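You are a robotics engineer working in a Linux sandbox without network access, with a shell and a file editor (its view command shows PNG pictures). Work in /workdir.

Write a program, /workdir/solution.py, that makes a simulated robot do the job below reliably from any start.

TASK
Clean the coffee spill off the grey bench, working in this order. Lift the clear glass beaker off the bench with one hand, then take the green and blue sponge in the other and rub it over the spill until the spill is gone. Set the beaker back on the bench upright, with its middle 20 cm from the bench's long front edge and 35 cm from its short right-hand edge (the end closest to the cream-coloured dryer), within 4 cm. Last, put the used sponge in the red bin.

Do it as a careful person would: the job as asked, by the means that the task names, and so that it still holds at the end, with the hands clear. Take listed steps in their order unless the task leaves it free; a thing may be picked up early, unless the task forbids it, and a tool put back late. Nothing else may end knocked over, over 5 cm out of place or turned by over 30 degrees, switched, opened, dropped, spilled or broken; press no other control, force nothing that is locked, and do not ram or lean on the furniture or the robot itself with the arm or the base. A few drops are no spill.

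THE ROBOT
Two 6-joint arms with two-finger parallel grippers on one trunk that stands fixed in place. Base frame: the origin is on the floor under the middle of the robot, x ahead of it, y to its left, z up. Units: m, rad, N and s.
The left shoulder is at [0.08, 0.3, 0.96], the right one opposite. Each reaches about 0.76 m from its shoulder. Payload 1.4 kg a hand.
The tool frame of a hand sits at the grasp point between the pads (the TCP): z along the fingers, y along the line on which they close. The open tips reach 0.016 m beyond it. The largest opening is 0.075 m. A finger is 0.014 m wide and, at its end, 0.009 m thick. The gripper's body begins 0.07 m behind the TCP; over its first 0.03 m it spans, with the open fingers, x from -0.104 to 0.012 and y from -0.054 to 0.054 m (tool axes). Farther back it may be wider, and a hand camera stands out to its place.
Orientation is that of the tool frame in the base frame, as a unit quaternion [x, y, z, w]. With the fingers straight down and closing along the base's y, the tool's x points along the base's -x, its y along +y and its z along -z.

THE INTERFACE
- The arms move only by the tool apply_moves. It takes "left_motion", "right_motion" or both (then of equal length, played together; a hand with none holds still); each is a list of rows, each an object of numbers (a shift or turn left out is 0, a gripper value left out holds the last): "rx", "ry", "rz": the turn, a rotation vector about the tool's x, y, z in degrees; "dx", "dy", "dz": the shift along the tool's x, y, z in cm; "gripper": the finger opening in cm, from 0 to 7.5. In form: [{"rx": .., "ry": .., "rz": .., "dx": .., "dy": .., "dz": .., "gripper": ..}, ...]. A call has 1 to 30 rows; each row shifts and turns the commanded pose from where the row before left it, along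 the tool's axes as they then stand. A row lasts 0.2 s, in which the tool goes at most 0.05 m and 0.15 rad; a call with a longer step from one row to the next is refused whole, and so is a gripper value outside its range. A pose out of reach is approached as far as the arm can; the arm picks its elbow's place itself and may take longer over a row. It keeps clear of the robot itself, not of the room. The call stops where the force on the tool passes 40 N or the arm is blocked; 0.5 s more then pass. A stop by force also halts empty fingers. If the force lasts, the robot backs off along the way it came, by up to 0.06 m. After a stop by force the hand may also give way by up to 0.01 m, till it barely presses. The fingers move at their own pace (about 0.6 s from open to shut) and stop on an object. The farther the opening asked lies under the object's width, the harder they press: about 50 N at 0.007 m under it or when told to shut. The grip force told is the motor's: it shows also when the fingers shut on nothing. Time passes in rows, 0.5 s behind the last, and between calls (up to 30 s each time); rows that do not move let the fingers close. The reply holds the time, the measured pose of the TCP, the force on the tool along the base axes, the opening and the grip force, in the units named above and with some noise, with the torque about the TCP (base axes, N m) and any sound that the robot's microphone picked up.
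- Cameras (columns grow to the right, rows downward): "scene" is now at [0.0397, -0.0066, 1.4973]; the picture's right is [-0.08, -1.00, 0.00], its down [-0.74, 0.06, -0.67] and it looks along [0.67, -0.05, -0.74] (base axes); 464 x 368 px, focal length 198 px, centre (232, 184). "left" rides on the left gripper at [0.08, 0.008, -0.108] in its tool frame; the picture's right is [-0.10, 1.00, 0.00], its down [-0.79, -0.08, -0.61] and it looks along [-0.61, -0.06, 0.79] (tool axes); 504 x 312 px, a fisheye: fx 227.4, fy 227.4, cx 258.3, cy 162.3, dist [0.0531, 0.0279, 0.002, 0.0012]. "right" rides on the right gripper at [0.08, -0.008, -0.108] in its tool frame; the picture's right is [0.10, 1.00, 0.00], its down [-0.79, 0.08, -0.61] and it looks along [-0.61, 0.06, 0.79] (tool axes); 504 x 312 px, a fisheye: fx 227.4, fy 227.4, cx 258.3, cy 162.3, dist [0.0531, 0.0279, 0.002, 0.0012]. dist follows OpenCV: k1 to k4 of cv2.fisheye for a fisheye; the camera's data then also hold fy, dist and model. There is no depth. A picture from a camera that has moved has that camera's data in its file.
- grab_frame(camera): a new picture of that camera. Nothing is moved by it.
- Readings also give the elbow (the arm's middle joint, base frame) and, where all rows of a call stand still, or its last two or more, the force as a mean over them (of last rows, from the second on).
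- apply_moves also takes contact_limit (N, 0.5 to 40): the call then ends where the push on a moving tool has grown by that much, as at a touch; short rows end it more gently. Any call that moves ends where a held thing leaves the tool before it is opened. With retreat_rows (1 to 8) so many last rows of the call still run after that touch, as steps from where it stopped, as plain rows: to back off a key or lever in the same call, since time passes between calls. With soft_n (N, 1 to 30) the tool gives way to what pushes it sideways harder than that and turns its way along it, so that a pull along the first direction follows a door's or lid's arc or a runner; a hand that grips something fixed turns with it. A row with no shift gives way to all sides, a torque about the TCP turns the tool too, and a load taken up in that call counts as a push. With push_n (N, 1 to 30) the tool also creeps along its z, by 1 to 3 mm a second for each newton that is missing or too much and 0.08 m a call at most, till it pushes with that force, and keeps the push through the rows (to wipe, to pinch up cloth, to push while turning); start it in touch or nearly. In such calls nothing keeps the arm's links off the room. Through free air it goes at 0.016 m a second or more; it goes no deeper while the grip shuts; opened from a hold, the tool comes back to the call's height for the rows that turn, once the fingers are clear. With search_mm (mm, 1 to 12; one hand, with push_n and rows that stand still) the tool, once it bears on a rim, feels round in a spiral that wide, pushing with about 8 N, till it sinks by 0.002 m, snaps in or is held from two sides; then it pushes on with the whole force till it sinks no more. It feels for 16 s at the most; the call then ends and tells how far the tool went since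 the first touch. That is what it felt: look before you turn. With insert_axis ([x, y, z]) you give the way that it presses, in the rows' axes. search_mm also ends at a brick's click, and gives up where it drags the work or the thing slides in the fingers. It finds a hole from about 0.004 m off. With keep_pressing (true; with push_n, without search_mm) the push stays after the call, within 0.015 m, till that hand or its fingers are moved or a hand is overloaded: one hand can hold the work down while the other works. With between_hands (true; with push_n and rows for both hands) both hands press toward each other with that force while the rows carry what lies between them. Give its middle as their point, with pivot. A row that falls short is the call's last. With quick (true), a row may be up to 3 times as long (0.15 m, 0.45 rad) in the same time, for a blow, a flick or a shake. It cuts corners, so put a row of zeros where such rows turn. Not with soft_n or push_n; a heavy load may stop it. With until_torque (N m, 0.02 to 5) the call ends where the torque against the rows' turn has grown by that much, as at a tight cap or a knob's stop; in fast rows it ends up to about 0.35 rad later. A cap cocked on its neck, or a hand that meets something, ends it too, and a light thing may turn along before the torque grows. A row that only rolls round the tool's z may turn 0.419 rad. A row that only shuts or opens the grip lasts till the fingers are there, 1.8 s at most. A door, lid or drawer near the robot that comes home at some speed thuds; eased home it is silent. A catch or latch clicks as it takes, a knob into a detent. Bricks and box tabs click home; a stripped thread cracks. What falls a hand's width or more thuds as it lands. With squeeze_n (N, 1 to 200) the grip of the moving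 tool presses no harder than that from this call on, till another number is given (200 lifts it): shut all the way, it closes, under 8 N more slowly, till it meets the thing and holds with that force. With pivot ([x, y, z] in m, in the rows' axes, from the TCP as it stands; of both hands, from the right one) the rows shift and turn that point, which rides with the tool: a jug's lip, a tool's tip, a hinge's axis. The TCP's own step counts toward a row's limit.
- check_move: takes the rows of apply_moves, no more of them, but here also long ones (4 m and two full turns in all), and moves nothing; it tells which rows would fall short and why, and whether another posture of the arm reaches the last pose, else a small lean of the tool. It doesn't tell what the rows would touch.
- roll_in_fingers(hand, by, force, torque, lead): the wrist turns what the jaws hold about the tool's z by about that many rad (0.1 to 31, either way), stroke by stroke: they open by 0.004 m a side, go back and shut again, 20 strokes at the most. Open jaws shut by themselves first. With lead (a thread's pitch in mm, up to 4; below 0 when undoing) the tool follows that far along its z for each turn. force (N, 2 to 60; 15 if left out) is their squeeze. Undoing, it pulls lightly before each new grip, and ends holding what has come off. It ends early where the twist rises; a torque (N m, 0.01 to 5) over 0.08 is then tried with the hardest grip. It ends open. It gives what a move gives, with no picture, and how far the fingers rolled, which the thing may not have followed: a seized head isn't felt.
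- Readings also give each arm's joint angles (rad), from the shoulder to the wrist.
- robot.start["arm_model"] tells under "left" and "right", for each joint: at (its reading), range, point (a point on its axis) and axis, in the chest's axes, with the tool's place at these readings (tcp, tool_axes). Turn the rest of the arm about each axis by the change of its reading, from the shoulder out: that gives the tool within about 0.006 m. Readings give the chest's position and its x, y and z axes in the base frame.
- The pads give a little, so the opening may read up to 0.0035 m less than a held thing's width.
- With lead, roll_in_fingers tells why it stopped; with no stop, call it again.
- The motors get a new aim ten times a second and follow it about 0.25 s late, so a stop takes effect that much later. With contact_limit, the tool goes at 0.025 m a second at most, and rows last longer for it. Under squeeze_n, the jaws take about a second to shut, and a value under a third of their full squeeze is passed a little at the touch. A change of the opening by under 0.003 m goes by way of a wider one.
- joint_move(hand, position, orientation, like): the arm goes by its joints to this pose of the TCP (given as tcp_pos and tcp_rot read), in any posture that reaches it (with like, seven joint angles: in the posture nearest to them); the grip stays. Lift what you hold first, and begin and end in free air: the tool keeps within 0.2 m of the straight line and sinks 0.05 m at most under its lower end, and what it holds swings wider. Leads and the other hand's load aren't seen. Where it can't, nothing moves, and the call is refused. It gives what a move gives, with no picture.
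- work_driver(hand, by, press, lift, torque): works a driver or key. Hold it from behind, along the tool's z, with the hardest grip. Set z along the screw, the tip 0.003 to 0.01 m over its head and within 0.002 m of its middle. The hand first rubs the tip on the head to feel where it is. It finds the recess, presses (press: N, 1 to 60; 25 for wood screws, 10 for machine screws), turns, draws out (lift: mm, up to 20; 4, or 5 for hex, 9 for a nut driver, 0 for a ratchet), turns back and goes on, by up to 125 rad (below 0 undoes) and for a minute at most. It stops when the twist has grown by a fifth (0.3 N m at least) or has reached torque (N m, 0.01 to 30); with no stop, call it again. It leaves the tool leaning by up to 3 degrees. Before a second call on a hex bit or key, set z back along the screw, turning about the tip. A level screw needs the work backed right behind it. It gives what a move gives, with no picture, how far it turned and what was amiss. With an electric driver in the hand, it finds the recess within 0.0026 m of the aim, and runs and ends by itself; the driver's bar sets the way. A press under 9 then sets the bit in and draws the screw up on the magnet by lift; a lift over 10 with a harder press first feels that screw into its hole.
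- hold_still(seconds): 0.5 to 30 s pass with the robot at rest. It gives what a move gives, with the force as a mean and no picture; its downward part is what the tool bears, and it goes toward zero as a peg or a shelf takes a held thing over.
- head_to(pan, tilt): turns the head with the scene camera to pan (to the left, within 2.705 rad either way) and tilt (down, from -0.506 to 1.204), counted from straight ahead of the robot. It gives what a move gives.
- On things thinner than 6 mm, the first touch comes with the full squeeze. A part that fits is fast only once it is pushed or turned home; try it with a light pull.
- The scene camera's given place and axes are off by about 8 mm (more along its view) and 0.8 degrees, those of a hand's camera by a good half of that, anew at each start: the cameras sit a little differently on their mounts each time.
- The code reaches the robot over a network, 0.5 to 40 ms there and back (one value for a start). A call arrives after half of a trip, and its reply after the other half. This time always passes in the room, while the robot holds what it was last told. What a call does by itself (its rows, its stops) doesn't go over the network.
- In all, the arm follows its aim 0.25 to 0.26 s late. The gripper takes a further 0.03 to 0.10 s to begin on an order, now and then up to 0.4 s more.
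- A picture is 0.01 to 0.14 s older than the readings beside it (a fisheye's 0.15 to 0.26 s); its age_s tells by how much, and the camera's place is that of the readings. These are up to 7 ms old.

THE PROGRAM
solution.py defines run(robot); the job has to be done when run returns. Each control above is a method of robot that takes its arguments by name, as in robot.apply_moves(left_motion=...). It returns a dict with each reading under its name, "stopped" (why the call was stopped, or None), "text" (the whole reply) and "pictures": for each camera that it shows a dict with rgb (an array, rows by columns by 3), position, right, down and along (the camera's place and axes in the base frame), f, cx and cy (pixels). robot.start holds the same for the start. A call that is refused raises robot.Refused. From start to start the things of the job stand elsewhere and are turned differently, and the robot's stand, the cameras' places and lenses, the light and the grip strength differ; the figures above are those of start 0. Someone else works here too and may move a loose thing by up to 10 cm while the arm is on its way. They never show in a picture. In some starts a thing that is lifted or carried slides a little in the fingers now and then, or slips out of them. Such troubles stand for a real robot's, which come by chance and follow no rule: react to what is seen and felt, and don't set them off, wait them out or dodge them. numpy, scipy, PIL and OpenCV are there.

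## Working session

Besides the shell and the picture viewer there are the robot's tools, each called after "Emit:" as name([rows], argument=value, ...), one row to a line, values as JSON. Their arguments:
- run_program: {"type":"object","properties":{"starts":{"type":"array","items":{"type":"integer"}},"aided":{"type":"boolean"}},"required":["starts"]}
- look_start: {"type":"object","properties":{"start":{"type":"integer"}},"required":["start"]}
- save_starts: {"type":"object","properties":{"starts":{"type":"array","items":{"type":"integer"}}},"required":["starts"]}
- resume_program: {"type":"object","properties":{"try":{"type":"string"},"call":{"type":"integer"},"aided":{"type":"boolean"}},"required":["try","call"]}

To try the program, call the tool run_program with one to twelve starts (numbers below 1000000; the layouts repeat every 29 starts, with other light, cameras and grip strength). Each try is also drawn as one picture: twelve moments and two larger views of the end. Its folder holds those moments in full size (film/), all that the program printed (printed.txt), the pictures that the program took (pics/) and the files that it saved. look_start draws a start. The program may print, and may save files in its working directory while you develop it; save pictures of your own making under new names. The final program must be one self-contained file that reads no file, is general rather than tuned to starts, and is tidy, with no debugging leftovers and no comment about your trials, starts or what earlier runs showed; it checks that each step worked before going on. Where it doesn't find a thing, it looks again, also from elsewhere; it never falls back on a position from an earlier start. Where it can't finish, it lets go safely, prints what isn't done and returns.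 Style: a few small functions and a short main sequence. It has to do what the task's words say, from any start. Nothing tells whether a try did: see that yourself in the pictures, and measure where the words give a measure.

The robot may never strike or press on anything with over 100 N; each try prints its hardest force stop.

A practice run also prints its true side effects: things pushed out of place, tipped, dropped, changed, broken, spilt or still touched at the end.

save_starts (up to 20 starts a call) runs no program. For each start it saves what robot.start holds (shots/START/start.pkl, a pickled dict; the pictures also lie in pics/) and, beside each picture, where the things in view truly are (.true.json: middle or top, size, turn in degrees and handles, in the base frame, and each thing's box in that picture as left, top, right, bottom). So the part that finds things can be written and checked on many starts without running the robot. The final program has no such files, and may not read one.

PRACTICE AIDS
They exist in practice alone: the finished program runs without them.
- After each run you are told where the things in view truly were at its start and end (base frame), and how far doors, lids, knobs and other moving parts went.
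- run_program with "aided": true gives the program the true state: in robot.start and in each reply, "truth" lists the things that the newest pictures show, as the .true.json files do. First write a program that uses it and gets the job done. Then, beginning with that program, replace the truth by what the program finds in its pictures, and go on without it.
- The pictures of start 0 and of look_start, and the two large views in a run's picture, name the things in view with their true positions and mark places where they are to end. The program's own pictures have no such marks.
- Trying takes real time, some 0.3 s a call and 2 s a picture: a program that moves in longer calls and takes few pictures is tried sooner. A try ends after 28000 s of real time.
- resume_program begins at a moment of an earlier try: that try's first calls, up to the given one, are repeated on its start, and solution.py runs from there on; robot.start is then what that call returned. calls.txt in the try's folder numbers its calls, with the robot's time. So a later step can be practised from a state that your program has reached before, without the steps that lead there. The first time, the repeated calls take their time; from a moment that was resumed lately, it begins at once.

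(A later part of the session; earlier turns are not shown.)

```bash
cd /workdir && cat dev/core.py
```

```text
"""Lift the beaker, sponge up the coffee, set the beaker on its mark and put the sponge in the red bin.

The right hand holds the beaker by its rim and the left hand works the sponge. The scene camera finds
the things roughly, the hand cameras find them exactly. Lengths are in metres, angles in degrees, and
the place of a thing is [x, y, z, yaw].
"""

from collections import namedtuple

import cv2
import numpy as np
from scipy import ndimage, optimize, spatial
from scipy.spatial.transform import Rotation

BENCH = 0.80
FROM_FRONT, FROM_RIGHT = 0.20, 0.35
RIM_RADIUS, FOOT_RADIUS = 0.0335, 0.023
BEAKER = np.array([0.070, 0.070, 0.094])
SPONGE = np.array([0.090, 0.060, 0.032])
SCOURER = 0.008
BIN = np.array([0.140, 0.100, 0.050])
BOTTLE = np.array([0.110, 0.110, 0.230])
UP = np.array([0.0, 0.0, 1.0])
LIFT = 0.06
HEAD_TILT = 0.9
OPEN, PINCH_OPENING = 0.075, 0.04

# Tool frame: the hand camera's line of sight, the outline of a finger as that camera sees it (y from the jaw's
# face), and points on the open fingers, the gripper's body, the wrist and the camera.
SIGHT = np.array([-0.61, 0, 0.79])
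FINGER = np.array([[-25.5, 0, -10.3], [-8.2, 0, 12.8], [4, 0, 16.4], [4, 3.4, 18.7], [6, 7, -10.5], [8, 14.7, -35.3]]) / 1000
HAND = np.array(
    [(x, side * y, 0.016 - 0.086 * k) for k in np.linspace(0, 1, 6) for side in (-1, 1)
     for x in (0.004 + 0.004 * k, -0.012 - 0.058 * k) for y in (0.0375, 0.043 + 0.022 * k)]
    + [(x, y, z) for x in (-0.104, -0.046, 0.012) for y in (-0.06, 0, 0.06) for z in (-0.07, -0.1)]
    + [(x, y, z) for x in (-0.1, -0.02) for y in (-0.04, 0.04) for z in (-0.15, -0.2, -0.25)]
    + [(x, y, z) for x in (0.065, 0.1) for y in (-0.025, 0.025) for z in (-0.128, -0.093)])

# The TCP looks from the lookout, looks again from the hover and then goes down to the point.
Approach = namedtuple("Approach", "lookout hover point axes tilt jaws")
# What a hand holds: how the hand stood when it took it, its middle in the tool frame, and the bench's height for that hand.
Hold = namedtuple("Hold", "tilt point axes offset bench")


class Trouble(Exception):
    """A step did not work and may be tried again."""


# ---------------------------------------------------------------- geometry

def heading(angle):
    angle = np.radians(angle)
    return np.stack([np.cos(angle), np.sin(angle), 0 * angle], -1)


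def turn(angle):
    return Rotation.from_rotvec(np.multiply.outer(np.radians(angle), UP)).as_matrix()


def orient(azimuth, tilt, roll=0):
    """Tool axes with the fingers tilted from straight down toward the azimuth."""
    angles = np.stack(np.broadcast_arrays(azimuth, 180.0 - tilt, roll), -1)
    return Rotation.from_euler("ZYZ", angles, degrees=True).as_matrix()


def level(point, height):
    return np.array([point[0], point[1], height])


def apart(a, b):
    return np.hypot(a[0] - b[0], a[1] - b[1])


def displacement(a, b):
    return apart(a, b) + 0.04 * abs(np.sin(np.radians(a[3] - b[3])))


def middle(points):
    return (points.min(0) + points.max(0)) / 2


def combinations(*ranges):
    return [grid.ravel() for grid in np.meshgrid(*ranges)]


def plane(centre, half, step, height=BENCH):
    xs, ys = (c + step * np.arange(-round(h / step), round(h / step) + 1) for c, h in zip(centre, half))
    return np.stack(np.broadcast_arrays(xs[:, None], ys, height), -1)


def box_points(size, low=0.001, rounding=0.006):
    arc = heading(np.arange(11.25, 360, 22.5))
    outline = np.sign(arc) * (size / 2 - rounding) + rounding * arc
    return np.concatenate([outline + UP * low, outline + UP * size[2]])


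def clearance(points, axes, obstacles):
    """Room between the hand and the bench or the boxes (place, size) on it, for many poses."""
    hand = points[:, None] + HAND @ axes.transpose(0, 2, 1)
    room = hand[..., 2].min(1) - BENCH
    for place, size in obstacles:
        local = (hand - level(place, BENCH)) @ turn(place[3])
        room = np.minimum(room, (np.abs(local) - size * [0.5, 0.5, 1]).max(2).min(1))
    return room


# ---------------------------------------------------------------- seeing

class View:
    """A picture with its camera model, in log colours relative to the grey of the bench."""

    def __init__(self, picture):
        self.position = np.array(picture["position"], float)
        self.axes = np.array([picture[name] for name in ("right", "down", "along")], float)
        self.focal = np.array([picture["f"], picture.get("fy", picture["f"])])
        self.centre = np.array([picture["cx"], picture["cy"]]) - 0.5
        self.angles = np.linspace(0, 1.5, 1500)
        self.radii = np.tan(self.angles)
        if "dist" in picture:
            self.radii = self.angles * np.polyval([*picture["dist"][::-1], 1], self.angles ** 2)
        colour = np.log(picture["rgb"].astype(np.float32) + 6)
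        ground = self.on_plane(pixels_of(np.ones(colour.shape[:2])))
        grey = colour.reshape(-1, 3)
        plain = np.ptp(grey, axis=1) < 0.35
        ahead = plain & (np.abs(ground[:, :2] - [0.55, 0]) < [0.25, 0.4]).all(1)
        grey = grey[ahead if ahead.sum() > 2000 else plain]
        colour -= np.median(grey[grey[:, 1] >= np.median(grey[:, 1])], axis=0)
        self.light = colour.mean(2)
        self.red, self.blue = colour[..., 0] - colour[..., 1], colour[..., 2] - colour[..., 1]

    def pixels(self, points):
        local = (points - self.position) @ self.axes.T
        off = np.maximum(np.hypot(local[..., 0], local[..., 1]), 1e-9)
        scale = np.interp(np.arctan2(off, local[..., 2]), self.angles, self.radii) / off
        return self.centre + self.focal * local[..., :2] * scale[..., None]

    def rays(self, pixels):
        flat = (pixels - self.centre) / self.focal
        off = np.maximum(np.linalg.norm(flat, axis=-1, keepdims=True), 1e-9)
        angle = np.interp(off, self.radii, self.angles)
        return np.concatenate([flat / off * np.sin(angle), np.cos(angle)], -1) @ self.axes

    def on_plane(self, pixels, height=BENCH):
        rays = self.rays(pixels)
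        return self.position + rays * (height - self.position[2]) / np.minimum(rays[..., 2:], -1e-3)

    def sample(self, image, points):
        return read_pixels(image, self.pixels(points))

    def mask(self, colour):
        red, blue, light = (cv2.GaussianBlur(a, (0, 0), 0.6) for a in (self.red, self.blue, self.light))
        return {
            "green": (red < -0.2) & (blue < -0.1) & (blue < 0.35 * red) & (light > -1.7),
            "blue": (blue > 0.14) & (red < 0.05) & (light > -1.3),
            "red": (red > 0.55) & (blue > -0.55 * red),
            "orange": (red > 0.35) & (blue < -0.5) & (blue < -0.7 * red) & (light + red > -0.2),
            "brown": (red > 0.2) & (blue < -0.25) & (blue < -0.7 * red) & (light + red < -0.2),
        }[colour]


def read_pixels(image, pixels):
    return cv2.remap(image.astype(np.float32), pixels.astype(np.float32), None, cv2.INTER_LINEAR, borderValue=np.nan)


def pixels_of(mask):
    return np.argwhere(mask)[:, ::-1].astype(float)


def blobs(mask, least):
    labels, count = ndimage.label(mask, np.ones((3, 3)))
    sizes = np.bincount(labels.ravel())
    return [labels == k for k in sorted(range(1, count + 1), key=lambda k: -sizes[k]) if sizes[k] >= least]


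def on_bench(point):
    return 0.1 < point[0] < 0.95 and abs(point[1]) < 0.6


def outside(points, corners):
    """Signed distance of points from the convex hull of the corners."""
    sides = spatial.ConvexHull(corners, qhull_options="QJ").equations
    return (points @ sides[:, :2].T + sides[:, 2]).max(1)


def fit_outline(view, parts, covering, spot, near):
    """Fit (mask, model points) pairs by their outlines; gives the misfit in pixels and the place.

    The model may reach on behind covering things and the picture's border. A close view comes with the place
    near which the thing is expected, and gives its height too.
    """
    look = view.rays(pixels_of(parts[0][0]).mean(0))
    across = np.linalg.svd(look[None])[2][1:]
    covering = ndimage.binary_opening(covering & ~parts[0][0], np.ones((3, 3)))
    covering = ndimage.binary_dilation(covering, np.ones((3, 3)), iterations=3, border_value=1)

    def flatten(rays):
        return view.focal[0] * rays @ across.T / np.maximum(rays @ look, 0.02)[:, None]

    outlines, free = [], []
    for mask, _ in parts:
        rim = mask & ~ndimage.binary_erosion(mask)
        outline = flatten(view.rays(pixels_of(rim)))
        convex = outside(outline, outline) > -2
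        outlines.append(outline[convex])
        free.extend(~covering[rim][convex])

    def misfit(place):
        gaps = 0.45 + np.concatenate([outside(outline, flatten(model @ turn(place[3]).T + place[:3] - view.position))
                                      for outline, (_, model) in zip(outlines, parts)])
        return np.where(free, gaps, np.maximum(gaps, 0))

    starts = [[*spot[:2], BENCH, yaw] for yaw in (0, 45, 90, 135)] + ([] if near is None else [near])
    spread = [1, 1, 0.0002] if near is None else [0.02, 0.02, 0.012]

    def costs(place):
        return np.append(np.arcsinh(misfit(place)) * np.sqrt(20 / len(free)), (place - starts[-1])[:3] / spread)

    fits = [optimize.least_squares(costs, start, x_scale=[0.003, 0.003, 0.003, 3], max_nfev=40) for start in starts]
    place = min(fits, key=lambda fit: fit.cost).x
    return np.minimum(np.abs(misfit(place)), 4).sum() / sum(free) if np.mean(free) > 0.25 else np.inf, place


def best_fit(fits, limit):
    error, place = min(fits, key=lambda fit: fit[0], default=(np.inf, None))
    return place if error < limit else None


def find_sponge(view, near=None):
    green, blue = view.mask("green"), view.mask("blue")
    fits = []
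    for whole in blobs(ndimage.binary_closing(green | blue, iterations=2), 60):
        spot = view.on_plane(pixels_of(whole), BENCH + SPONGE[2] / 2)
        top = blobs(whole & green, 40)
        if top and (whole & blue).sum() > 3 and on_bench(spot.mean(0)) and np.ptp(spot, axis=0).max() > 0.05:
            parts = [(whole, box_points(SPONGE)), (top[0], box_points(SPONGE, SPONGE[2] - SCOURER))]
            fits.append(fit_outline(view, parts, view.light < -0.6, np.median(spot, axis=0), near))
    return best_fit(fits, 1.0 if near is None else 2.0)


def find_bin(view, near=None):
    covering = (view.light < -0.6) | (view.light > 0.25) | view.mask("green") | view.mask("blue")
    fits = []
    for whole in blobs(ndimage.binary_closing(view.mask("red")), 150):
        spot = view.on_plane(pixels_of(whole), BENCH + BIN[2] / 2)
        if on_bench(np.median(spot, axis=0)) and np.ptp(spot, axis=0).max() > 0.07:
            fits.append(fit_outline(view, [(whole, box_points(BIN))], covering, np.median(spot, axis=0), near))
    return best_fit(fits, 1.2)


def find_bottle(view):
    for blob in blobs(ndimage.binary_opening(view.mask("orange")), 100):
        spot = view.on_plane(pixels_of(blob))
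        foot = spot[np.linalg.norm(spot - view.position, axis=1).argmin()]
        if on_bench(foot):
            azimuth = np.degrees(np.arctan2(*(foot - view.position)[1::-1]))
            return np.append(foot + 0.035 * heading(azimuth), 0)


def find_spill(view):
    """Points of the bench that the coffee covers."""
    bottle = ndimage.binary_dilation(ndimage.binary_opening(view.mask("orange"), iterations=2), iterations=3)
    for blob in blobs(view.mask("brown") & ~bottle, 30):
        spot = view.on_plane(pixels_of(blob))
        if on_bench(spot.mean(0)) and 0.04 < np.ptp(spot, axis=0).max() < 0.2:
            return spot


def find_stains(view, centre, radius, least):
    """Points near the centre that are browner than the bench around them by the given amount."""
    points = plane(centre, [radius + 0.02] * 2, 0.002, centre[2])
    distance = np.linalg.norm(points - centre, axis=-1)
    red, blue = (view.sample(cv2.GaussianBlur(channel, (0, 0), 1.5), points) for channel in (view.red, view.blue))
    red, blue = (np.nan_to_num(tint - np.nanmedian(tint[distance > radius])) for tint in (red, blue))
    stained = (red - blue > least) & (blue < -0.5 * red) & (distance < radius)
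    return points[ndimage.binary_opening(stained, np.ones((2, 2)))]


def find_filled_bin(view):
    """The bin's place, if something that is not red fills a good part of its mouth."""
    place = find_bin(view)
    if place is not None:
        mouth = plane((0, 0), BIN[:2] / 2 - 0.018, 0.004, 0.045) @ turn(place[3]).T + place[:3]
        return place if np.mean(view.sample(view.red, mouth) < 0.2) > 0.25 else None


def ring_scores(view, centre, half, step, height, radius, gap):
    """For each point of a level grid, how much of a dark ring is drawn around it."""
    pad = int(np.ceil((radius + gap) / step)) + 1
    points = plane(centre, np.add(half, pad * step), step, height)
    light = view.sample(view.light, points)

    def at(shift):
        i, j = np.round(shift[:2] / step).astype(int) + pad
        return light[i:i + light.shape[0] - 2 * pad, j:j + light.shape[1] - 2 * pad]

    dips = (np.minimum(at(way * (radius - gap)), at(way * (radius + gap))) - at(way * radius)
            for way in heading(np.arange(0, 360, 10.0)))
    return points[pad:-pad, pad:-pad], sum(np.clip(np.nan_to_num(dip) / 0.15, -1, 1) for dip in dips) / 36


def find_beaker(view, near=None):
    """The place of the upright beaker, from the dark rings of its foot and its rim; anywhere, or finely near a place."""
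    close = near is not None
    centre, half, step, gap = (near, (0.12, 0.12), 0.001, 0.0045) if close else ((0.48, -0.08), (0.36, 0.52), 0.002, 0.0075)
    feet, foot = ring_scores(view, centre, half, step, BENCH + 0.002, FOOT_RADIUS, gap + 0.001)
    foot_near = ndimage.maximum_filter(foot, 21) if close else np.maximum(foot, 0)  # glare may hide the foot
    best, place = 0.9 if close else 0.6, None
    for rise in np.arange(-0.012, 0.013, 0.002) if close else [0]:
        _, rim = ring_scores(view, centre, half, step, BENCH + BEAKER[2] + rise, RIM_RADIUS, gap)
        score = foot_near + (rim if close else ndimage.maximum_filter(rim, 3))
        if score.max() > best:
            best, place = score.max(), np.array([*feet.reshape(-1, 3)[score.argmax(), :2], BENCH + rise, 0])
    return place


def find_edge(view, inside, outward, span):
    """Distance from a point of the bench to the first long straight edge in the outward direction."""
    steps = np.arange(0.04, 0.7, 0.002)
    shares = []
    for azimuth in outward + np.arange(-3, 3.1, 1.0):
        points = inside + steps[:, None, None] * heading(azimuth) + np.arange(*span, 0.002)[:, None] * heading(azimuth + 90)
        flat = np.stack([view.sample(channel, points) for channel in (view.light, view.red, view.blue)])
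        across, along = (np.linalg.norm(ndimage.gaussian_filter(flat, (0, 1, 3), order), axis=0) for order in ((0, 1, 0), (0, 0, 1)))
        edge = np.nan_to_num(across - 3 * along)
        crest = (edge >= ndimage.maximum_filter1d(edge, 3, axis=0)) & (edge > 0.008)
< truncated lines 327-538 >
... free pose within reach of the {self.side} arm")
        return best

    def carry(self, spot, lift, obstacles):
        """Bring the held thing over the spot, at an easy azimuth; gives the TCP position that sets it down."""
        swing = np.arange(-90, 91, 10.0)
        axes = orient(self.reach.azimuth(spot) + swing, self.hold.tilt)
        points = spot - axes @ self.hold.offset
        points[:, 2] = self.hold.point[2]
        best = self.choose((swing / 45) ** 2, axes, [points + lift * UP], obstacles)
        self.go(points[best] + lift * UP, axes=axes[best], step=0.02)
        return points[best]

    def take(self, approach, place, size, squeeze):
        """Go down from the hover, close the jaws and note how the thing lies in the hand."""
        self.settle(approach.point, 0.003)
        self.set_jaws(0, squeeze_n=squeeze)
        if not self.grips():
            raise Trouble(f"the {self.side} fingers closed on nothing")
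        offset = (place[:3] + UP * size[2] / 2 - self.tcp) @ approach.axes
        self.hold = Hold(approach.tilt, self.tcp, approach.axes, offset, place[2])

    def put_down(self, point, opening):
        """From above the point, ease the held thing onto the bench, let go and lift the hand clear."""
        self.go(point + 0.02 * UP, step=0.015)
        self.go(level(self.aim + point - self.tcp, point[2] + 0.02), step=0.01)
        self.go(level(self.aim, point[2] - 0.012), step=0.006)
        self.release(opening)
        self.go(self.aim + 0.09 * UP, step=0.015)


# ---------------------------------------------------------------- planning

def plan_pinch(arm, beaker, mark, obstacles):
    """Pinch of the beaker's rim, tilted just enough that the mark can be reached too."""
    swing, side, tilt = combinations(np.arange(-90, 91, 10.0), [-1, 1], np.arange(25, 46, 2.5))
    azimuth, height = arm.reach.azimuth(beaker) + swing, BEAKER[2] - 0.015
    axes = orient(azimuth, tilt)
    points = beaker[:3] + height * UP + RIM_RADIUS * side[:, None] * axes[..., 1] - 0.009 * heading(azimuth)
    hovers = points + 0.045 * UP - 0.012 * heading(azimuth)
    lookouts = beaker[:3] + UP * BEAKER[2] / 2 - axes @ [0.032, 0, 0.1]
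    at_mark = arm.reach.slack(mark + (height + LIFT) * UP, orient(arm.reach.azimuth(mark), tilt))
    cost = tilt / 10 + (swing / 60) ** 2 - 0.1 * side + 500 * np.maximum(0.01 - at_mark, 0)
    best = arm.choose(cost, axes, [points, points + LIFT * UP, lookouts], obstacles, 0.03)
    return Approach(lookouts[best], hovers[best], points[best], axes[best], tilt[best], PINCH_OPENING)


def plan_sponge_grip(arm, sponge, spill, obstacles):
    """Grip across the sponge; the farther the spill, the more tilted and the nearer to the sponge's end."""
    flip, tilt = combinations([0, 180], np.arange(30, 45.1, 1.5))
    behind = np.interp(tilt, [30, 45], [0.015, 0.038])[:, None]
    axes = orient(sponge[3] + flip, tilt)
    points = sponge[:3] + 0.027 * UP - behind * heading(sponge[3] + flip)
    lookouts = sponge[:3] + UP * SPONGE[2] / 2 - axes @ [0.018, 0, 0.075]
    azimuth = arm.reach.azimuth(middle(spill))
    far_side = spill[(spill @ heading(azimuth)).argmax()] + 0.027 * UP
    at_spill = arm.reach.slack(far_side - (behind + 0.025) * heading(azimuth), orient(azimuth, tilt))
    cost = tilt / 10 + 200 * np.maximum(0.004 - at_spill, 0)
    best = arm.choose(cost, axes, [points, lookouts + 0.02 * UP], obstacles, 0.008)
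    return Approach(lookouts[best], points[best] + 0.03 * UP, points[best], axes[best], tilt[best], OPEN)


def plan_strokes(stains, axes, hold):
    """Sideways strokes over the stains, first over their near side and then over their far side."""
    across = axes[:, 1]
    ahead = np.cross(across, UP)
    along, sideways = stains @ ahead, stains @ across
    lanes = np.sort([along.min() + 0.025, along.max() - 0.02]) if np.ptp(along) > 0.045 else [along.mean()] * 2
    ends = middle(sideways) + np.array([-1, 1]) * max(np.ptp(sideways) / 2 + 0.005, 0.035)
    path = [(lanes[0], ends.mean())] + [(lane, end) for lane in lanes for end in [*ends, *ends]] + [(lanes[1], ends.mean())]
    return np.array([level(a * ahead + b * across - axes @ hold.offset, hold.point[2]) for a, b in path])


def plan_drop(arm, bin_place, obstacles):
    """Pose that leaves the held sponge the most room in the bin's mouth, as low and as level as may be."""
    swing, tilt, roll = combinations(np.arange(-90, 91, 7.5), np.arange(25, 86, 5.0), np.arange(-75, 76, 7.5))
    axes = orient(arm.reach.azimuth(bin_place) + swing, tilt, roll)
    sponge_axes = turn(bin_place[3]).T @ axes @ orient(0, arm.hold.tilt).T
    extent = np.abs(sponge_axes) @ (SPONGE / 2 - 0.006) + 0.006
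    margin = BIN[:2] / 2 - 0.003 - extent[:, :2]
    fitting = np.flatnonzero(margin.min(1) > 0.004)
    k, long_share, short_share, height = combinations(fitting, [0, 1], [0, 1], np.arange(0.055, 0.11, 0.005))
    nearer = np.sign((arm.reach.foot - bin_place[:3]) @ turn(bin_place[3]))[:2]
    shift = np.maximum(margin[k] - 0.011, 0) * np.c_[long_share, short_share] * nearer
    points = bin_place[:3] + np.c_[shift, height] @ turn(bin_place[3]).T - axes[k] @ arm.hold.offset
    cost = (-200 * np.minimum(margin[k] - np.abs(shift), 0.017).sum(1) + 30 * height + 2.4 * axes[k, 2, 1] ** 2
            + 2 * sponge_axes[k, 2, 0] ** 2 + 80 * np.maximum(0.035 - arm.reach.slack(points, axes[k]), 0))
    rise = np.maximum(BIN[2] + 0.02 + extent[k, 2] - height, 0.01)
    likely = np.argsort(cost)[:5000]
    cost, points, axes, tilt = cost[likely], points[likely], axes[k[likely]], tilt[k[likely]]
    hovers = points + rise[likely, None] * UP
    lookouts = hovers + 0.02 * UP - 0.06 * (axes @ SIGHT) * [1, 1, 0]
    best = arm.choose(cost, axes, [points, hovers, lookouts], [(bin_place, BIN), *obstacles], 0.012)
    return Approach(lookouts[best], hovers[best], points[best], axes[best], tilt[best], None)


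# ---------------------------------------------------------------- the job

class Job:
    """The steps of the job, each of which raises Trouble if it did not work and can then be run again."""

    def __init__(self, robot):
        self.robot = robot
        readings = dict(robot.start)
        self.left, self.right = Arm(robot, readings, "left"), Arm(robot, readings, "right")
        self.spill = self.mark = self.wet = None
        self.shift = np.zeros(4)  # from places in the scene camera's view to places that the hands work with
        self.things = {}

    def views(self):
        """Views of the bench: from the head, then with the head turned, then from above by each free hand."""
        yield View(self.robot.grab_frame(camera="scene")["pictures"]["scene"])
        for pan in (-0.3, 0.3):
            self.robot.head_to(pan=pan, tilt=HEAD_TILT)
            view = View(self.robot.grab_frame(camera="scene")["pictures"]["scene"])
            self.robot.head_to(pan=0, tilt=HEAD_TILT)
            yield view
        for arm in (self.left, self.right):
            if not arm.hold:
                point = np.array([0.42, arm.reach.foot[1] / 2, 1.04])
                arm.go(point, axes=orient(arm.reach.azimuth(point), 25), step=0.04)
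                view = arm.look()
                view.position -= self.shift[:3]
                self.park(arm)
                yield view

    def search(self, name, find):
        for view in self.views():
            found = find(view)
            if found is not None:
                self.note_obstacles(view)
                return found
        raise Trouble(f"{name} was not found")

    def note_obstacles(self, view):
        for name, place, size in (("bin", find_bin(view), BIN), ("bottle", find_bottle(view), BOTTLE)):
            if place is not None:
                self.things[name] = place + self.shift, size

    def obstacles(self, *but):
        return [thing for name, thing in self.things.items() if name not in but]

    def park(self, arm):
        """Take an empty hand out to its side, clear of the work and of the scene camera's view."""
        point = np.array([0.2, np.sign(arm.reach.foot[1]) * 0.58, 0.98])
        arm.rise(0.95)
        arm.go(point, axes=orient(arm.reach.azimuth(point), 15), step=0.04, jaws=OPEN)

    def close_in(self, arm, place, plan, find):
        """Go to just above a thing, looking after each move, until it lies where the hand expects it."""
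        near = False
        for _ in range(8):
            approach = plan(place)
            if near:
                arm.go(approach.hover, axes=approach.axes, step=0.02, jaws=approach.jaws)
                arm.settle(approach.hover, 0.006)
            else:
                if approach.lookout[2] < 0.92:
                    arm.go(level(approach.lookout, 0.93), axes=approach.axes)
                arm.go(approach.lookout, axes=approach.axes)
            expected, place = place, find(arm.look(), place)
            if place is None:
                raise Trouble(f"the {arm.side} hand's camera does not show what it went for")
            if near and displacement(place, expected) < 0.009:
                return place, approach._replace(point=approach.point + (place - expected)[:3])
            near = displacement(place, expected) < 0.03
        raise Trouble("the thing does not stay in its place")

    def survey(self):
        self.robot.head_to(pan=0, tilt=HEAD_TILT)
        self.park(self.left)
        self.park(self.right)
        self.spill = self.search("the spill", find_spill)
        self.mark = self.search("the bench's corner", lambda view: find_mark(view, middle(self.spill)))

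    def lift_beaker(self):
        arm = self.right
        if arm.hold:
            return
        self.things.pop("beaker", None)
        seen = self.search("the beaker", find_beaker)
        beaker, approach = self.close_in(
            arm, seen + self.shift, lambda place: plan_pinch(arm, place, self.mark + self.shift[:3], self.obstacles()), find_beaker)
        if apart(beaker, seen) < 0.04:
            self.shift[:2] = (beaker - seen)[:2]
        arm.take(approach, beaker, BEAKER, squeeze=25)
        arm.go(arm.aim + (LIFT + 0.01) * UP, step=0.012)

    def take_sponge(self):
        arm = self.left
        if arm.hold:
            return
        sponge, approach = self.close_in(
            arm, self.search("the sponge", find_sponge) + self.shift,
            lambda place: plan_sponge_grip(arm, place, self.spill + self.shift[:3], self.obstacles()), find_sponge)
        arm.take(approach, sponge, SPONGE, squeeze=6)
        arm.go(level(arm.aim, 0.91), step=0.015)

    def look_for_stains(self, centre, radius, least):
        arm = self.left
        azimuth = arm.reach.azimuth(centre)
        arm.go(level(centre - 0.05 * heading(azimuth), arm.hold.bench + 0.105), axes=orient(azimuth, 45), step=0.025)
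        return find_stains(arm.look(), level(centre, arm.hold.bench), radius, least)

    def rub(self, stains, press):
        arm = self.left
        axes = orient(arm.reach.azimuth(middle(stains)), arm.hold.tilt)
        path = plan_strokes(stains, axes, arm.hold)
        arm.go(path[0] + 0.04 * UP, axes=axes, step=0.02)
        arm.go(path[0] + 0.012 * UP, step=0.02)
        lag = np.clip(arm.tcp[2] - arm.aim[2], 0, 0.012)
        for point in path:
            arm.go(point - (lag + press) * UP, step=0.02)
            if not self.right.grips():
                raise Trouble("the beaker has slipped out")
        arm.go(arm.aim + 0.07 * UP, step=0.02)

    def wipe(self):
        self.lift_beaker()
        self.right.carry(self.mark + self.shift[:3] + [-0.07, -0.21, 0], LIFT, self.obstacles())
        self.take_sponge()
        if self.wet is None:
            wet = self.look_for_stains(middle(self.spill) + self.shift[:3], 0.11, 0.4)
            if len(wet) < 300:
                raise Trouble("the hand camera does not show the spill")
            self.wet = wet
        stains = self.wet
        for attempt in range(6):
            self.rub(stains, 0.012 + 0.002 * attempt)
            stains = self.look_for_stains(middle(self.wet), 0.085, 0.08)
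            if len(stains) < 3:
                if attempt:
                    return
                stains = self.wet
        raise Trouble("some coffee is left")

    def clear_left_hand(self):
        if self.left.hold:
            self.left.carry(np.array([self.mark[0] - 0.06, 0.46, BENCH]), 0.085, self.obstacles())
        else:
            self.park(self.left)

    def set_beaker(self):
        arm = self.right
        self.clear_left_hand()
        self.lift_beaker()
        arm.put_down(arm.carry(self.mark + self.shift[:3], LIFT, self.obstacles()), PINCH_OPENING)
        self.park(arm)
        beaker = self.search("the beaker", find_beaker)
        self.things["beaker"] = beaker + self.shift, BEAKER
        if apart(beaker, self.mark) > 0.02:
            raise Trouble("the beaker stands off its mark")

    def bin_sponge(self):
        arm = self.left
        if not arm.hold:
            self.take_sponge()
            self.clear_left_hand()
        _, approach = self.close_in(
            arm, self.search("the red bin", find_bin) + self.shift,
            lambda place: plan_drop(arm, place, self.obstacles("bin")), find_bin)
        arm.settle(approach.point, 0.005)
        arm.release()
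        arm.go(arm.aim + 0.05 * UP, step=0.02)
        self.park(arm)
        self.search("the sponge in the bin", find_filled_bin)

    def back_off(self):
        """After a trouble: lift what is still held, and take empty hands away."""
        self.left.pause(1)
        for arm, opening in ((self.left, OPEN), (self.right, PINCH_OPENING)):
            if arm.hold and arm.grips():
                arm.go(level(arm.aim, max(arm.hold.point[2] + LIFT, arm.tcp[2])), step=0.015)
            else:
                arm.release(opening)
                self.park(arm)
            arm.renew_aim()
        if self.left.hold:
            self.clear_left_hand()

    def let_go(self):
        """Put what is still held back where it was taken, and take the hands away."""
        for arm, opening in ((self.left, OPEN), (self.right, PINCH_OPENING)):
            if arm.hold:
                arm.go(arm.hold.point + LIFT * UP, axes=arm.hold.axes, step=0.02)
                arm.put_down(arm.hold.point, opening)
            self.park(arm)


def persist(job, step, tries=5):
    for attempt in range(tries):
        try:
            if attempt:
                job.back_off()
            step()
            return True
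        except Trouble as trouble:
            print(f"{step.__name__}: {trouble}")
    return False


def run(robot):
    job = Job(robot)
    steps = [(job.survey, "finding the spill"), (job.wipe, "wiping up the spill"),
             (job.set_beaker, "setting the beaker on its mark"), (job.bin_sponge, "putting the sponge in the red bin")]
    while steps and persist(job, steps[0][0]):
        steps.pop(0)
    if steps:
        persist(job, job.let_go)
        print("Not done:", "; ".join(name for _, name in steps))
```

```bash
cd /workdir && cat dev/tail.py; cat dev/mk.sh; ls dev runs
```

```text
# ======== practice-only logging ========
import pickle as _pk, traceback as _tb, sys as _sys
np.set_printoptions(precision=4, suppress=True, linewidth=200)
class _Proxy:
    def __init__(s, r):
        s.r = r; s.start = r.start; s.Refused = r.Refused; s.log = [dict(r.start, call='start')]; s.last = r.start; s.seen = {}
    def __getattr__(s, n):
        def f(**k):
            o = getattr(s.r, n)(**k)
            st = [x.name for x in _tb.extract_stack()[:-1] if x.name not in ('play', '<lambda>')][-3:]
            s.last = {**s.last, 'pictures': {}, 'stopped': None, **o}
            s.log.append(dict(s.last, call=n, where=st, args=k)); l = s.last
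            if n == 'apply_moves':
                h = 'left' if 'left_motion' in k else 'right'
                a = getattr(_J[0], h)
                print('%3d t%5.1f %s %s n%d tcp %s err %s w %.4f g %.1f F %s %s' % (len(s.log) - 1, l['time'], '>'.join(st), h[0], len(k[h + '_motion']), np.array(l[h + '_tcp_pos']), ((l[h + '_tcp_pos'] - a.aim) * 1000).round(), l[h + '_gripper_width'], l[h + '_grasp_force'], l[h + '_wrist_force'], o['stopped'] or ''), *[x for x in o['text'].split('\n') if any(w in x.lower() for w in ('sound', 'short', 'reach', 'heard'))])
            elif n != 'hold_still':
                print('%3d %s %s %s' % (len(s.log) - 1, '>'.join(st), n, k))
            if n == 'grab_frame':
                for t in o.get('truth', []):
                    if t['name'] in ('sponge', 'lab beaker', 'reject bin'):
                        v = (t['centre'], t.get('yaw'), t.get('tilt'))
                        if s.seen.get(t['name']) != v: print('        TRUE', t['name'], *v, *[('held', ((np.array(v[0]) - a.tcp) * 1000).round(), 'read-true', ((a.tcp + Rotation.from_rotvec(turn(a.reach.azimuth(a.tcp)) @ a.reach.lean).apply(a.axes @ a.hold.offset) - v[0]) * 1000).round()) for a in [{'sponge': _J[0].left, 'lab beaker': _J[0].right}.get(t['name'])] if a and a.hold])
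                        s.seen[t['name']] = v
            return o
        return f
def _wrap(n):
    g = globals()[n]
    def f(*a, **k):
        o = g(*a, **k)
        if _tb.extract_stack()[-2].name == 'note_obstacles' and len(_J[0].things) == 2: return o
        if n in ('find_stains', 'find_spill') and o is not None: print('      ', n, len(o), middle(o)[:2] if len(o) else '', np.ptp(o, axis=0)[:2] if len(o) else '')
        elif n == 'find_lean': print('      ', n, np.degrees(o).round(1))
        elif n == 'find_layout': print('      ', n, o and (middle(o[0]), np.ptp(o[0], axis=0), o[1]))
        elif n.startswith('plan_') and n != 'plan_strokes':
            e = Rotation.from_matrix(o.axes).as_euler('ZYZ', degrees=True)
            print('      ', n, o.point, 'az %.0f tilt %.1f roll %.0f slack %.3f' % (e[0], 180 - e[1], e[2], a[0].reach.slack(o.point, o.axes)))
        else: print('      ', n, o)
        return o
    globals()[n] = f
for _n in [n for n in list(globals()) if n.startswith(('find_', 'plan_', 'sponge_in')) and n not in ('find_edge', 'plan_strokes')]: _wrap(_n)
_J = []; _init = Job.__init__
def _i(s, r): _J[:] = [s]; _init(s, r)
Job.__init__ = _i
_run = run
def run(robot):
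    p = _Proxy(robot)
    try: _run(p)
    finally:
        j = _J[0]; print('shift', j.shift, 'mounts', [a.mounts[a.mount_scores.argmax()] for a in (j.left, j.right)], 'lean', np.degrees(j.left.reach.lean), np.degrees(j.right.reach.lean))
        _pk.dump(p.log, open('log.pkl', 'wb'))
cd /workdir; cat dev/core.py dev/tail.py > solution.py
dev:
arm.py
base.py
cam.py
core.py
core_v1.py
core_v2.py
core_v3.py
kin.py
lg.py
mk.sh
mont.py
probe1.py
probe2.py
summ.py
t1.py
t10.py
t11.py
t12.py
t13.py
t14.py
t15.py
t16.py
t17.py
t18.py
t19.py
t2.py
t20.py
t21.py
t22.py
t23.py
t24.py
t25.py
t26.py
t27.py
t3.py
t4.py
t5.py
t6.py
t7.py
t8.py
t9.py
tail.py
vis.py

runs:
003_start9
004_start0
005_start0
006_start0
007_start0
007_start20
008_start0
009_start0
010_start11
010_start4
010_start7
011_start7
012_start7
013_start1
013_start11
013_start16
013_start17
013_start19
013_start7
014_start1
014_start11
014_start17
014_start19
014_start2
014_start7
015_start11
016_start11
017_start11
```

```bash
cd /workdir && sed -n 325,545p dev/core.py
```

```text
        crest = (edge >= ndimage.maximum_filter1d(edge, 3, axis=0)) & (edge > 0.008)
        shares.append(ndimage.maximum_filter1d(crest.astype(float), 3, axis=0).mean(1))
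    share = np.max(shares, axis=0)
    peaks = np.flatnonzero((share > 0.65) & (share >= ndimage.maximum_filter1d(share, 5)))
    return steps[peaks[0]] if len(peaks) else None


def find_mark(view, inside):
    """Where the beaker belongs, measured from the bench's front and right-hand edges."""
    front, right = find_edge(view, inside, 180, (-0.3, 0.2)), find_edge(view, inside, -90, (-0.15, 0.25))
    if front and right:
        return inside + [FROM_FRONT - front, FROM_RIGHT - right, 0]


def find_lean(view, expected):
    """The turn that squares a hand camera's view with the room, most of whose straight lines follow the base axes."""
    ends = cv2.createLineSegmentDetector().detect(np.clip(70 * (view.light + 2.6), 0, 255).astype(np.uint8))[0]
    ends = np.reshape([] if ends is None else ends, (-1, 2, 2)).astype(float)
    column, row = (ends.mean(1) - view.centre).T
    length = np.linalg.norm(ends[:, 0] - ends[:, 1], axis=1)
    on_gripper = (np.abs(column) < 175) & (row > 0.9 * np.maximum(np.abs(column) - 70, 0) - 37)
    used = (length > 10) & ~on_gripper & (np.hypot(column, row) < 250)
    normals = np.cross(view.rays(ends[used, 0]), view.rays(ends[used, 1]))
    normals /= np.linalg.norm(normals, axis=1, keepdims=True)
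    lean = expected
    for step, count, blur in ((0.02, 8, 0.03), (0.005, 4, 0.017)):
        turns = lean + np.stack(combinations(*[step * np.arange(-count, count + 1)] * 3), -1)
        off = np.abs(Rotation.from_rotvec(turns).as_matrix() @ normals.T).min(1)
        score = (np.exp(-(off / blur) ** 2) @ length[used] + 1) * np.exp(-((turns - expected) ** 2).sum(1) / 0.3 ** 2)
        lean = turns[score.argmax()]
    return lean


def finger_scores(view, tcp, axes, width, offsets):
    """How well the open fingers match the picture if the camera sits off its given place by each offset."""
    line = np.concatenate([np.linspace(a, b, 7)[1:] for a, b in zip(FINGER, FINGER[1:])]).reshape(-1, 6, 3) + [0, width / 2, 0]
    score = 0
    for side in (1, -1):
        points = tcp + (line * [1, side, 1]) @ axes.T
        normal = np.diff(view.pixels(points), axis=1).reshape(-1, 2)[:, ::-1] * [side, -side]
        normal *= 1.5 / np.linalg.norm(normal, axis=1, keepdims=True)
        pixels = view.pixels(points[:, :-1].reshape(-1, 3) - (offsets @ axes.T)[:, None])
        contrast = read_pixels(view.light, pixels + normal) - read_pixels(view.light, pixels - normal)
        score = score + np.tanh(contrast / 0.4).mean(1)
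    return score


# ---------------------------------------------------------------- moving

class Reach:
    """Closed-form kinematics of one arm, to tell which poses it can take."""

    def __init__(self, model, chest):
        used = [0, 1, 3, 4, 5, 6]
        point = np.array(model["point"])[used] + chest
        tcp, tool = np.array(model["tcp"]) + chest, np.array(model["tool_axes"]).T
        wrist = point[5] + tool[:, 2] * ((point[4] - point[5]) @ tool[:, 2])
        self.foot = level(point[0], point[1, 2])
        self.shoulder = np.linalg.norm(point[1] - self.foot)
        self.links = np.linalg.norm(np.diff([*point[1:4], wrist], axis=0), axis=1)
        self.wrist = (wrist - tcp) @ tool
        self.limits = np.array(model["range"])[used]
        self.limits[1:4] += (self.joints(tcp, tool)[0] - np.array(model["at"])[used])[1:4, None]
        self.limits[4] -= np.pi / 2
        self.lean = np.zeros(3)  # turn from the hand as it is read to the hand as it is, with the arm pointing ahead

    def as_read(self, points, axes):
        """The axes to command, so that the hand truly takes the given ones."""
        swing = turn(self.azimuth(points))
        return Rotation.from_rotvec(-swing @ self.lean).as_matrix() @ axes

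    def joints(self, points, axes):
        wrist = points + axes @ self.wrist - self.foot
        yaw = np.arctan2(wrist[..., 1], wrist[..., 0])
        side = np.einsum("...i,...ij->...j", heading(np.degrees(yaw) + 90), axes)
        dip = np.arctan2(-axes[..., 2, 2], (axes[..., 2] * heading(np.degrees(yaw))).sum(-1))
        upper, fore, hand = self.links
        x = np.hypot(wrist[..., 0], wrist[..., 1]) - self.shoulder - hand * np.cos(dip)
        z = wrist[..., 2] + hand * np.sin(dip)
        elbow = np.arccos(np.clip((x * x + z * z - upper ** 2 - fore ** 2) / (2 * upper * fore), -1, 1))
        shoulder = -np.arctan2(z, x) - np.arctan2(fore * np.sin(elbow), upper + fore * np.cos(elbow))
        angles = [yaw, shoulder, elbow, dip - shoulder - elbow,
                  np.arcsin(np.clip(side[..., 2], -1, 1)), np.arctan2(side[..., 0], side[..., 1])]
        return np.stack(angles, -1), upper + fore - np.hypot(x, z)

    def slack(self, points, axes):
        """Roughly how far the poses lie inside the arm's reach and its joints' ranges."""
        angles, stretch = self.joints(points, self.as_read(points, axes))
        room = np.minimum(angles - self.limits[:, 0], self.limits[:, 1] - angles)
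        return np.minimum(stretch, 0.15 * room[..., [1, 3, 4, 5]].min(-1))

    def nearest(self, point, axes):
        """The point, drawn in toward the shoulder if the arm cannot stretch that far."""
        for _ in range(4):
            point = point + min(self.joints(point, axes)[1] - 0.001, 0) * heading(self.azimuth(point))
        return point

    def azimuth(self, points):
        return np.degrees(np.arctan2(points[..., 1] - self.foot[1], points[..., 0] - self.foot[0]))


class Arm:
    """One arm with its gripper and camera. It keeps track of the commanded pose, which rows are relative to."""

    def __init__(self, robot, readings, side):
        self.robot, self.readings, self.side = robot, readings, side
        self.reach = Reach(robot.start["arm_model"][side], np.array(robot.start["chest position"]))
        self.aim, self.aim_axes = self.tcp, self.axes
        self.hold = None
        shifts = np.stack(combinations(np.arange(-12, 13), np.arange(-12, 13), np.arange(-20, 21, 2)), -1) / 1000
        self.mounts = shifts @ View(robot.start["pictures"][side]).axes @ self.axes
        self.mount_scores = np.zeros(len(shifts))

    @property
    def tcp(self):
        return np.array(self.readings[self.side + "_tcp_pos"])

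    @property
    def axes(self):
        return Rotation.from_quat(self.readings[self.side + "_tcp_rot"]).as_matrix()

    @property
    def width(self):
        return self.readings[self.side + "_gripper_width"]

    def grips(self):
        return self.width > 0.003 and self.readings[self.side + "_grasp_force"] > 2

    def play(self, rows, **options):
        for first in range(0, len(rows), 30):
            try:
                reply = self.robot.apply_moves(**{self.side + "_motion": rows[first:first + 30]}, **options)
            except self.robot.Refused as refusal:
                reply = {"stopped": str(refusal)}
            self.readings.update(reply)
            if reply["stopped"] or "out of reach" in reply["text"]:
                self.aim, self.aim_axes = self.tcp, self.axes
            if reply["stopped"]:
                raise Trouble(reply["stopped"])
        if self.hold and not self.grips():
            raise Trouble(f"the {self.side} hand has lost what it held")

    def go(self, point, axes=None, step=0.03, jaws=None):
        """Move in a straight line and turn to the axes, easing in and out so that the soft arm does not swing."""
        axes = self.aim_axes if axes is None else self.reach.as_read(point, axes)
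        point = self.reach.nearest(point, axes)
        way, swing = point - self.aim, Rotation.from_matrix(self.aim_axes.T @ axes).as_rotvec()
        bend = np.abs(self.reach.joints(point, axes)[0] - self.reach.joints(self.aim, self.aim_axes)[0])[2]
        count = int(1.3 * max(np.linalg.norm(way) / step, np.linalg.norm(swing) / min(4 * step, 0.12), bend / 0.1)) + 4
        rows = []
        for share in np.diff(-np.cos(np.linspace(0, np.pi, count + 1))) / 2:
            values = [*(100 * share * way @ self.aim_axes), *np.degrees(share * swing)]
            rows.append(dict(zip(("dx", "dy", "dz", "rx", "ry", "rz"), values)))
            self.aim_axes = self.aim_axes @ Rotation.from_rotvec(share * swing).as_matrix()
        self.aim = point
        if jaws:
            rows[0]["gripper"] = 100 * jaws
        self.play(rows)

    def settle(self, point, within):
        """Shift the command until the soft arm has got to the point."""
        for gain in (1, 0.8, 0.6, 0.6):
            if np.linalg.norm(point - self.tcp) < within:
                break
            self.go(self.aim + gain * (point - self.tcp), step=0.01)
            if self.tcp[2] - max(point[2], self.aim[2]) > 0.02:
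                raise Trouble(f"something is in the way of the {self.side} hand")

    def renew_aim(self):
        """Command the aim anew as a whole pose, since a stop leaves it known only roughly."""
        try:
            self.readings.update(self.robot.joint_move(
                hand=self.side, position=list(self.aim), orientation=list(Rotation.from_matrix(self.aim_axes).as_quat()),
                like=self.readings[self.side + "_joint angles"]))
        except self.robot.Refused as refusal:
            print(refusal)

    def rise(self, height):
        if self.tcp[2] < height - 0.015:
            self.go(level(self.aim, height), step=0.02)

    def pause(self, seconds):
        self.readings.update(self.robot.hold_still(seconds=seconds))

    def set_jaws(self, width, **options):
        self.play([{"gripper": 100 * width}, {}, {}], **options)

    def release(self, width=OPEN):
        self.hold = None
        self.set_jaws(width)

    def look(self):
        """A hand camera view, shifted by where the open fingers appear and turned square with the room."""
        self.pause(0.5)
        view = View(self.robot.grab_frame(camera=self.side)["pictures"][self.side])
        if self.width > 0.07:
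            self.mount_scores += finger_scores(view, self.tcp, self.axes, self.width, self.mounts)
        if self.mount_scores.any():
            view.position += self.axes @ self.mounts[self.mount_scores.argmax()]
        swing = turn(self.reach.azimuth(self.tcp))
        lean = find_lean(view, swing @ self.reach.lean)
        self.reach.lean, square = lean @ swing, Rotation.from_rotvec(lean)
        view.position, view.axes = self.tcp + square.apply(view.position - self.tcp), square.apply(view.axes)
        return view

    def choose(self, cost, axes, stops, obstacles=(), room=0.02):
        """Index of the cheapest pose, among those that are reachable and clear at all of the stops."""
        slack = np.min([self.reach.slack(points, axes) for points in stops], axis=0)
        clear = np.min([clearance(points, axes, obstacles) for points in stops], axis=0)
        swing = Rotation.from_matrix(self.aim_axes.T @ axes).magnitude()
        best = np.argmin(cost + 0.2 * swing + 500 * np.maximum(0.006 - slack, 0) + 200 * np.maximum(room - clear, 0))
        if slack[best] < -0.01 or clear[best] < -0.005:
            raise Trouble(f"no free pose within reach of the {self.side} arm")
        return best

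    def carry(self, spot, lift, obstacles):
        """Bring the held thing over the spot, at an easy azimuth; gives the TCP position that sets it down."""
        swing = np.arange(-90, 91, 10.0)
        axes = orient(self.reach.azimuth(spot) + swing, self.hold.tilt)
        points = spot - axes @ self.hold.offset
        points[:, 2] = self.hold.point[2]
```

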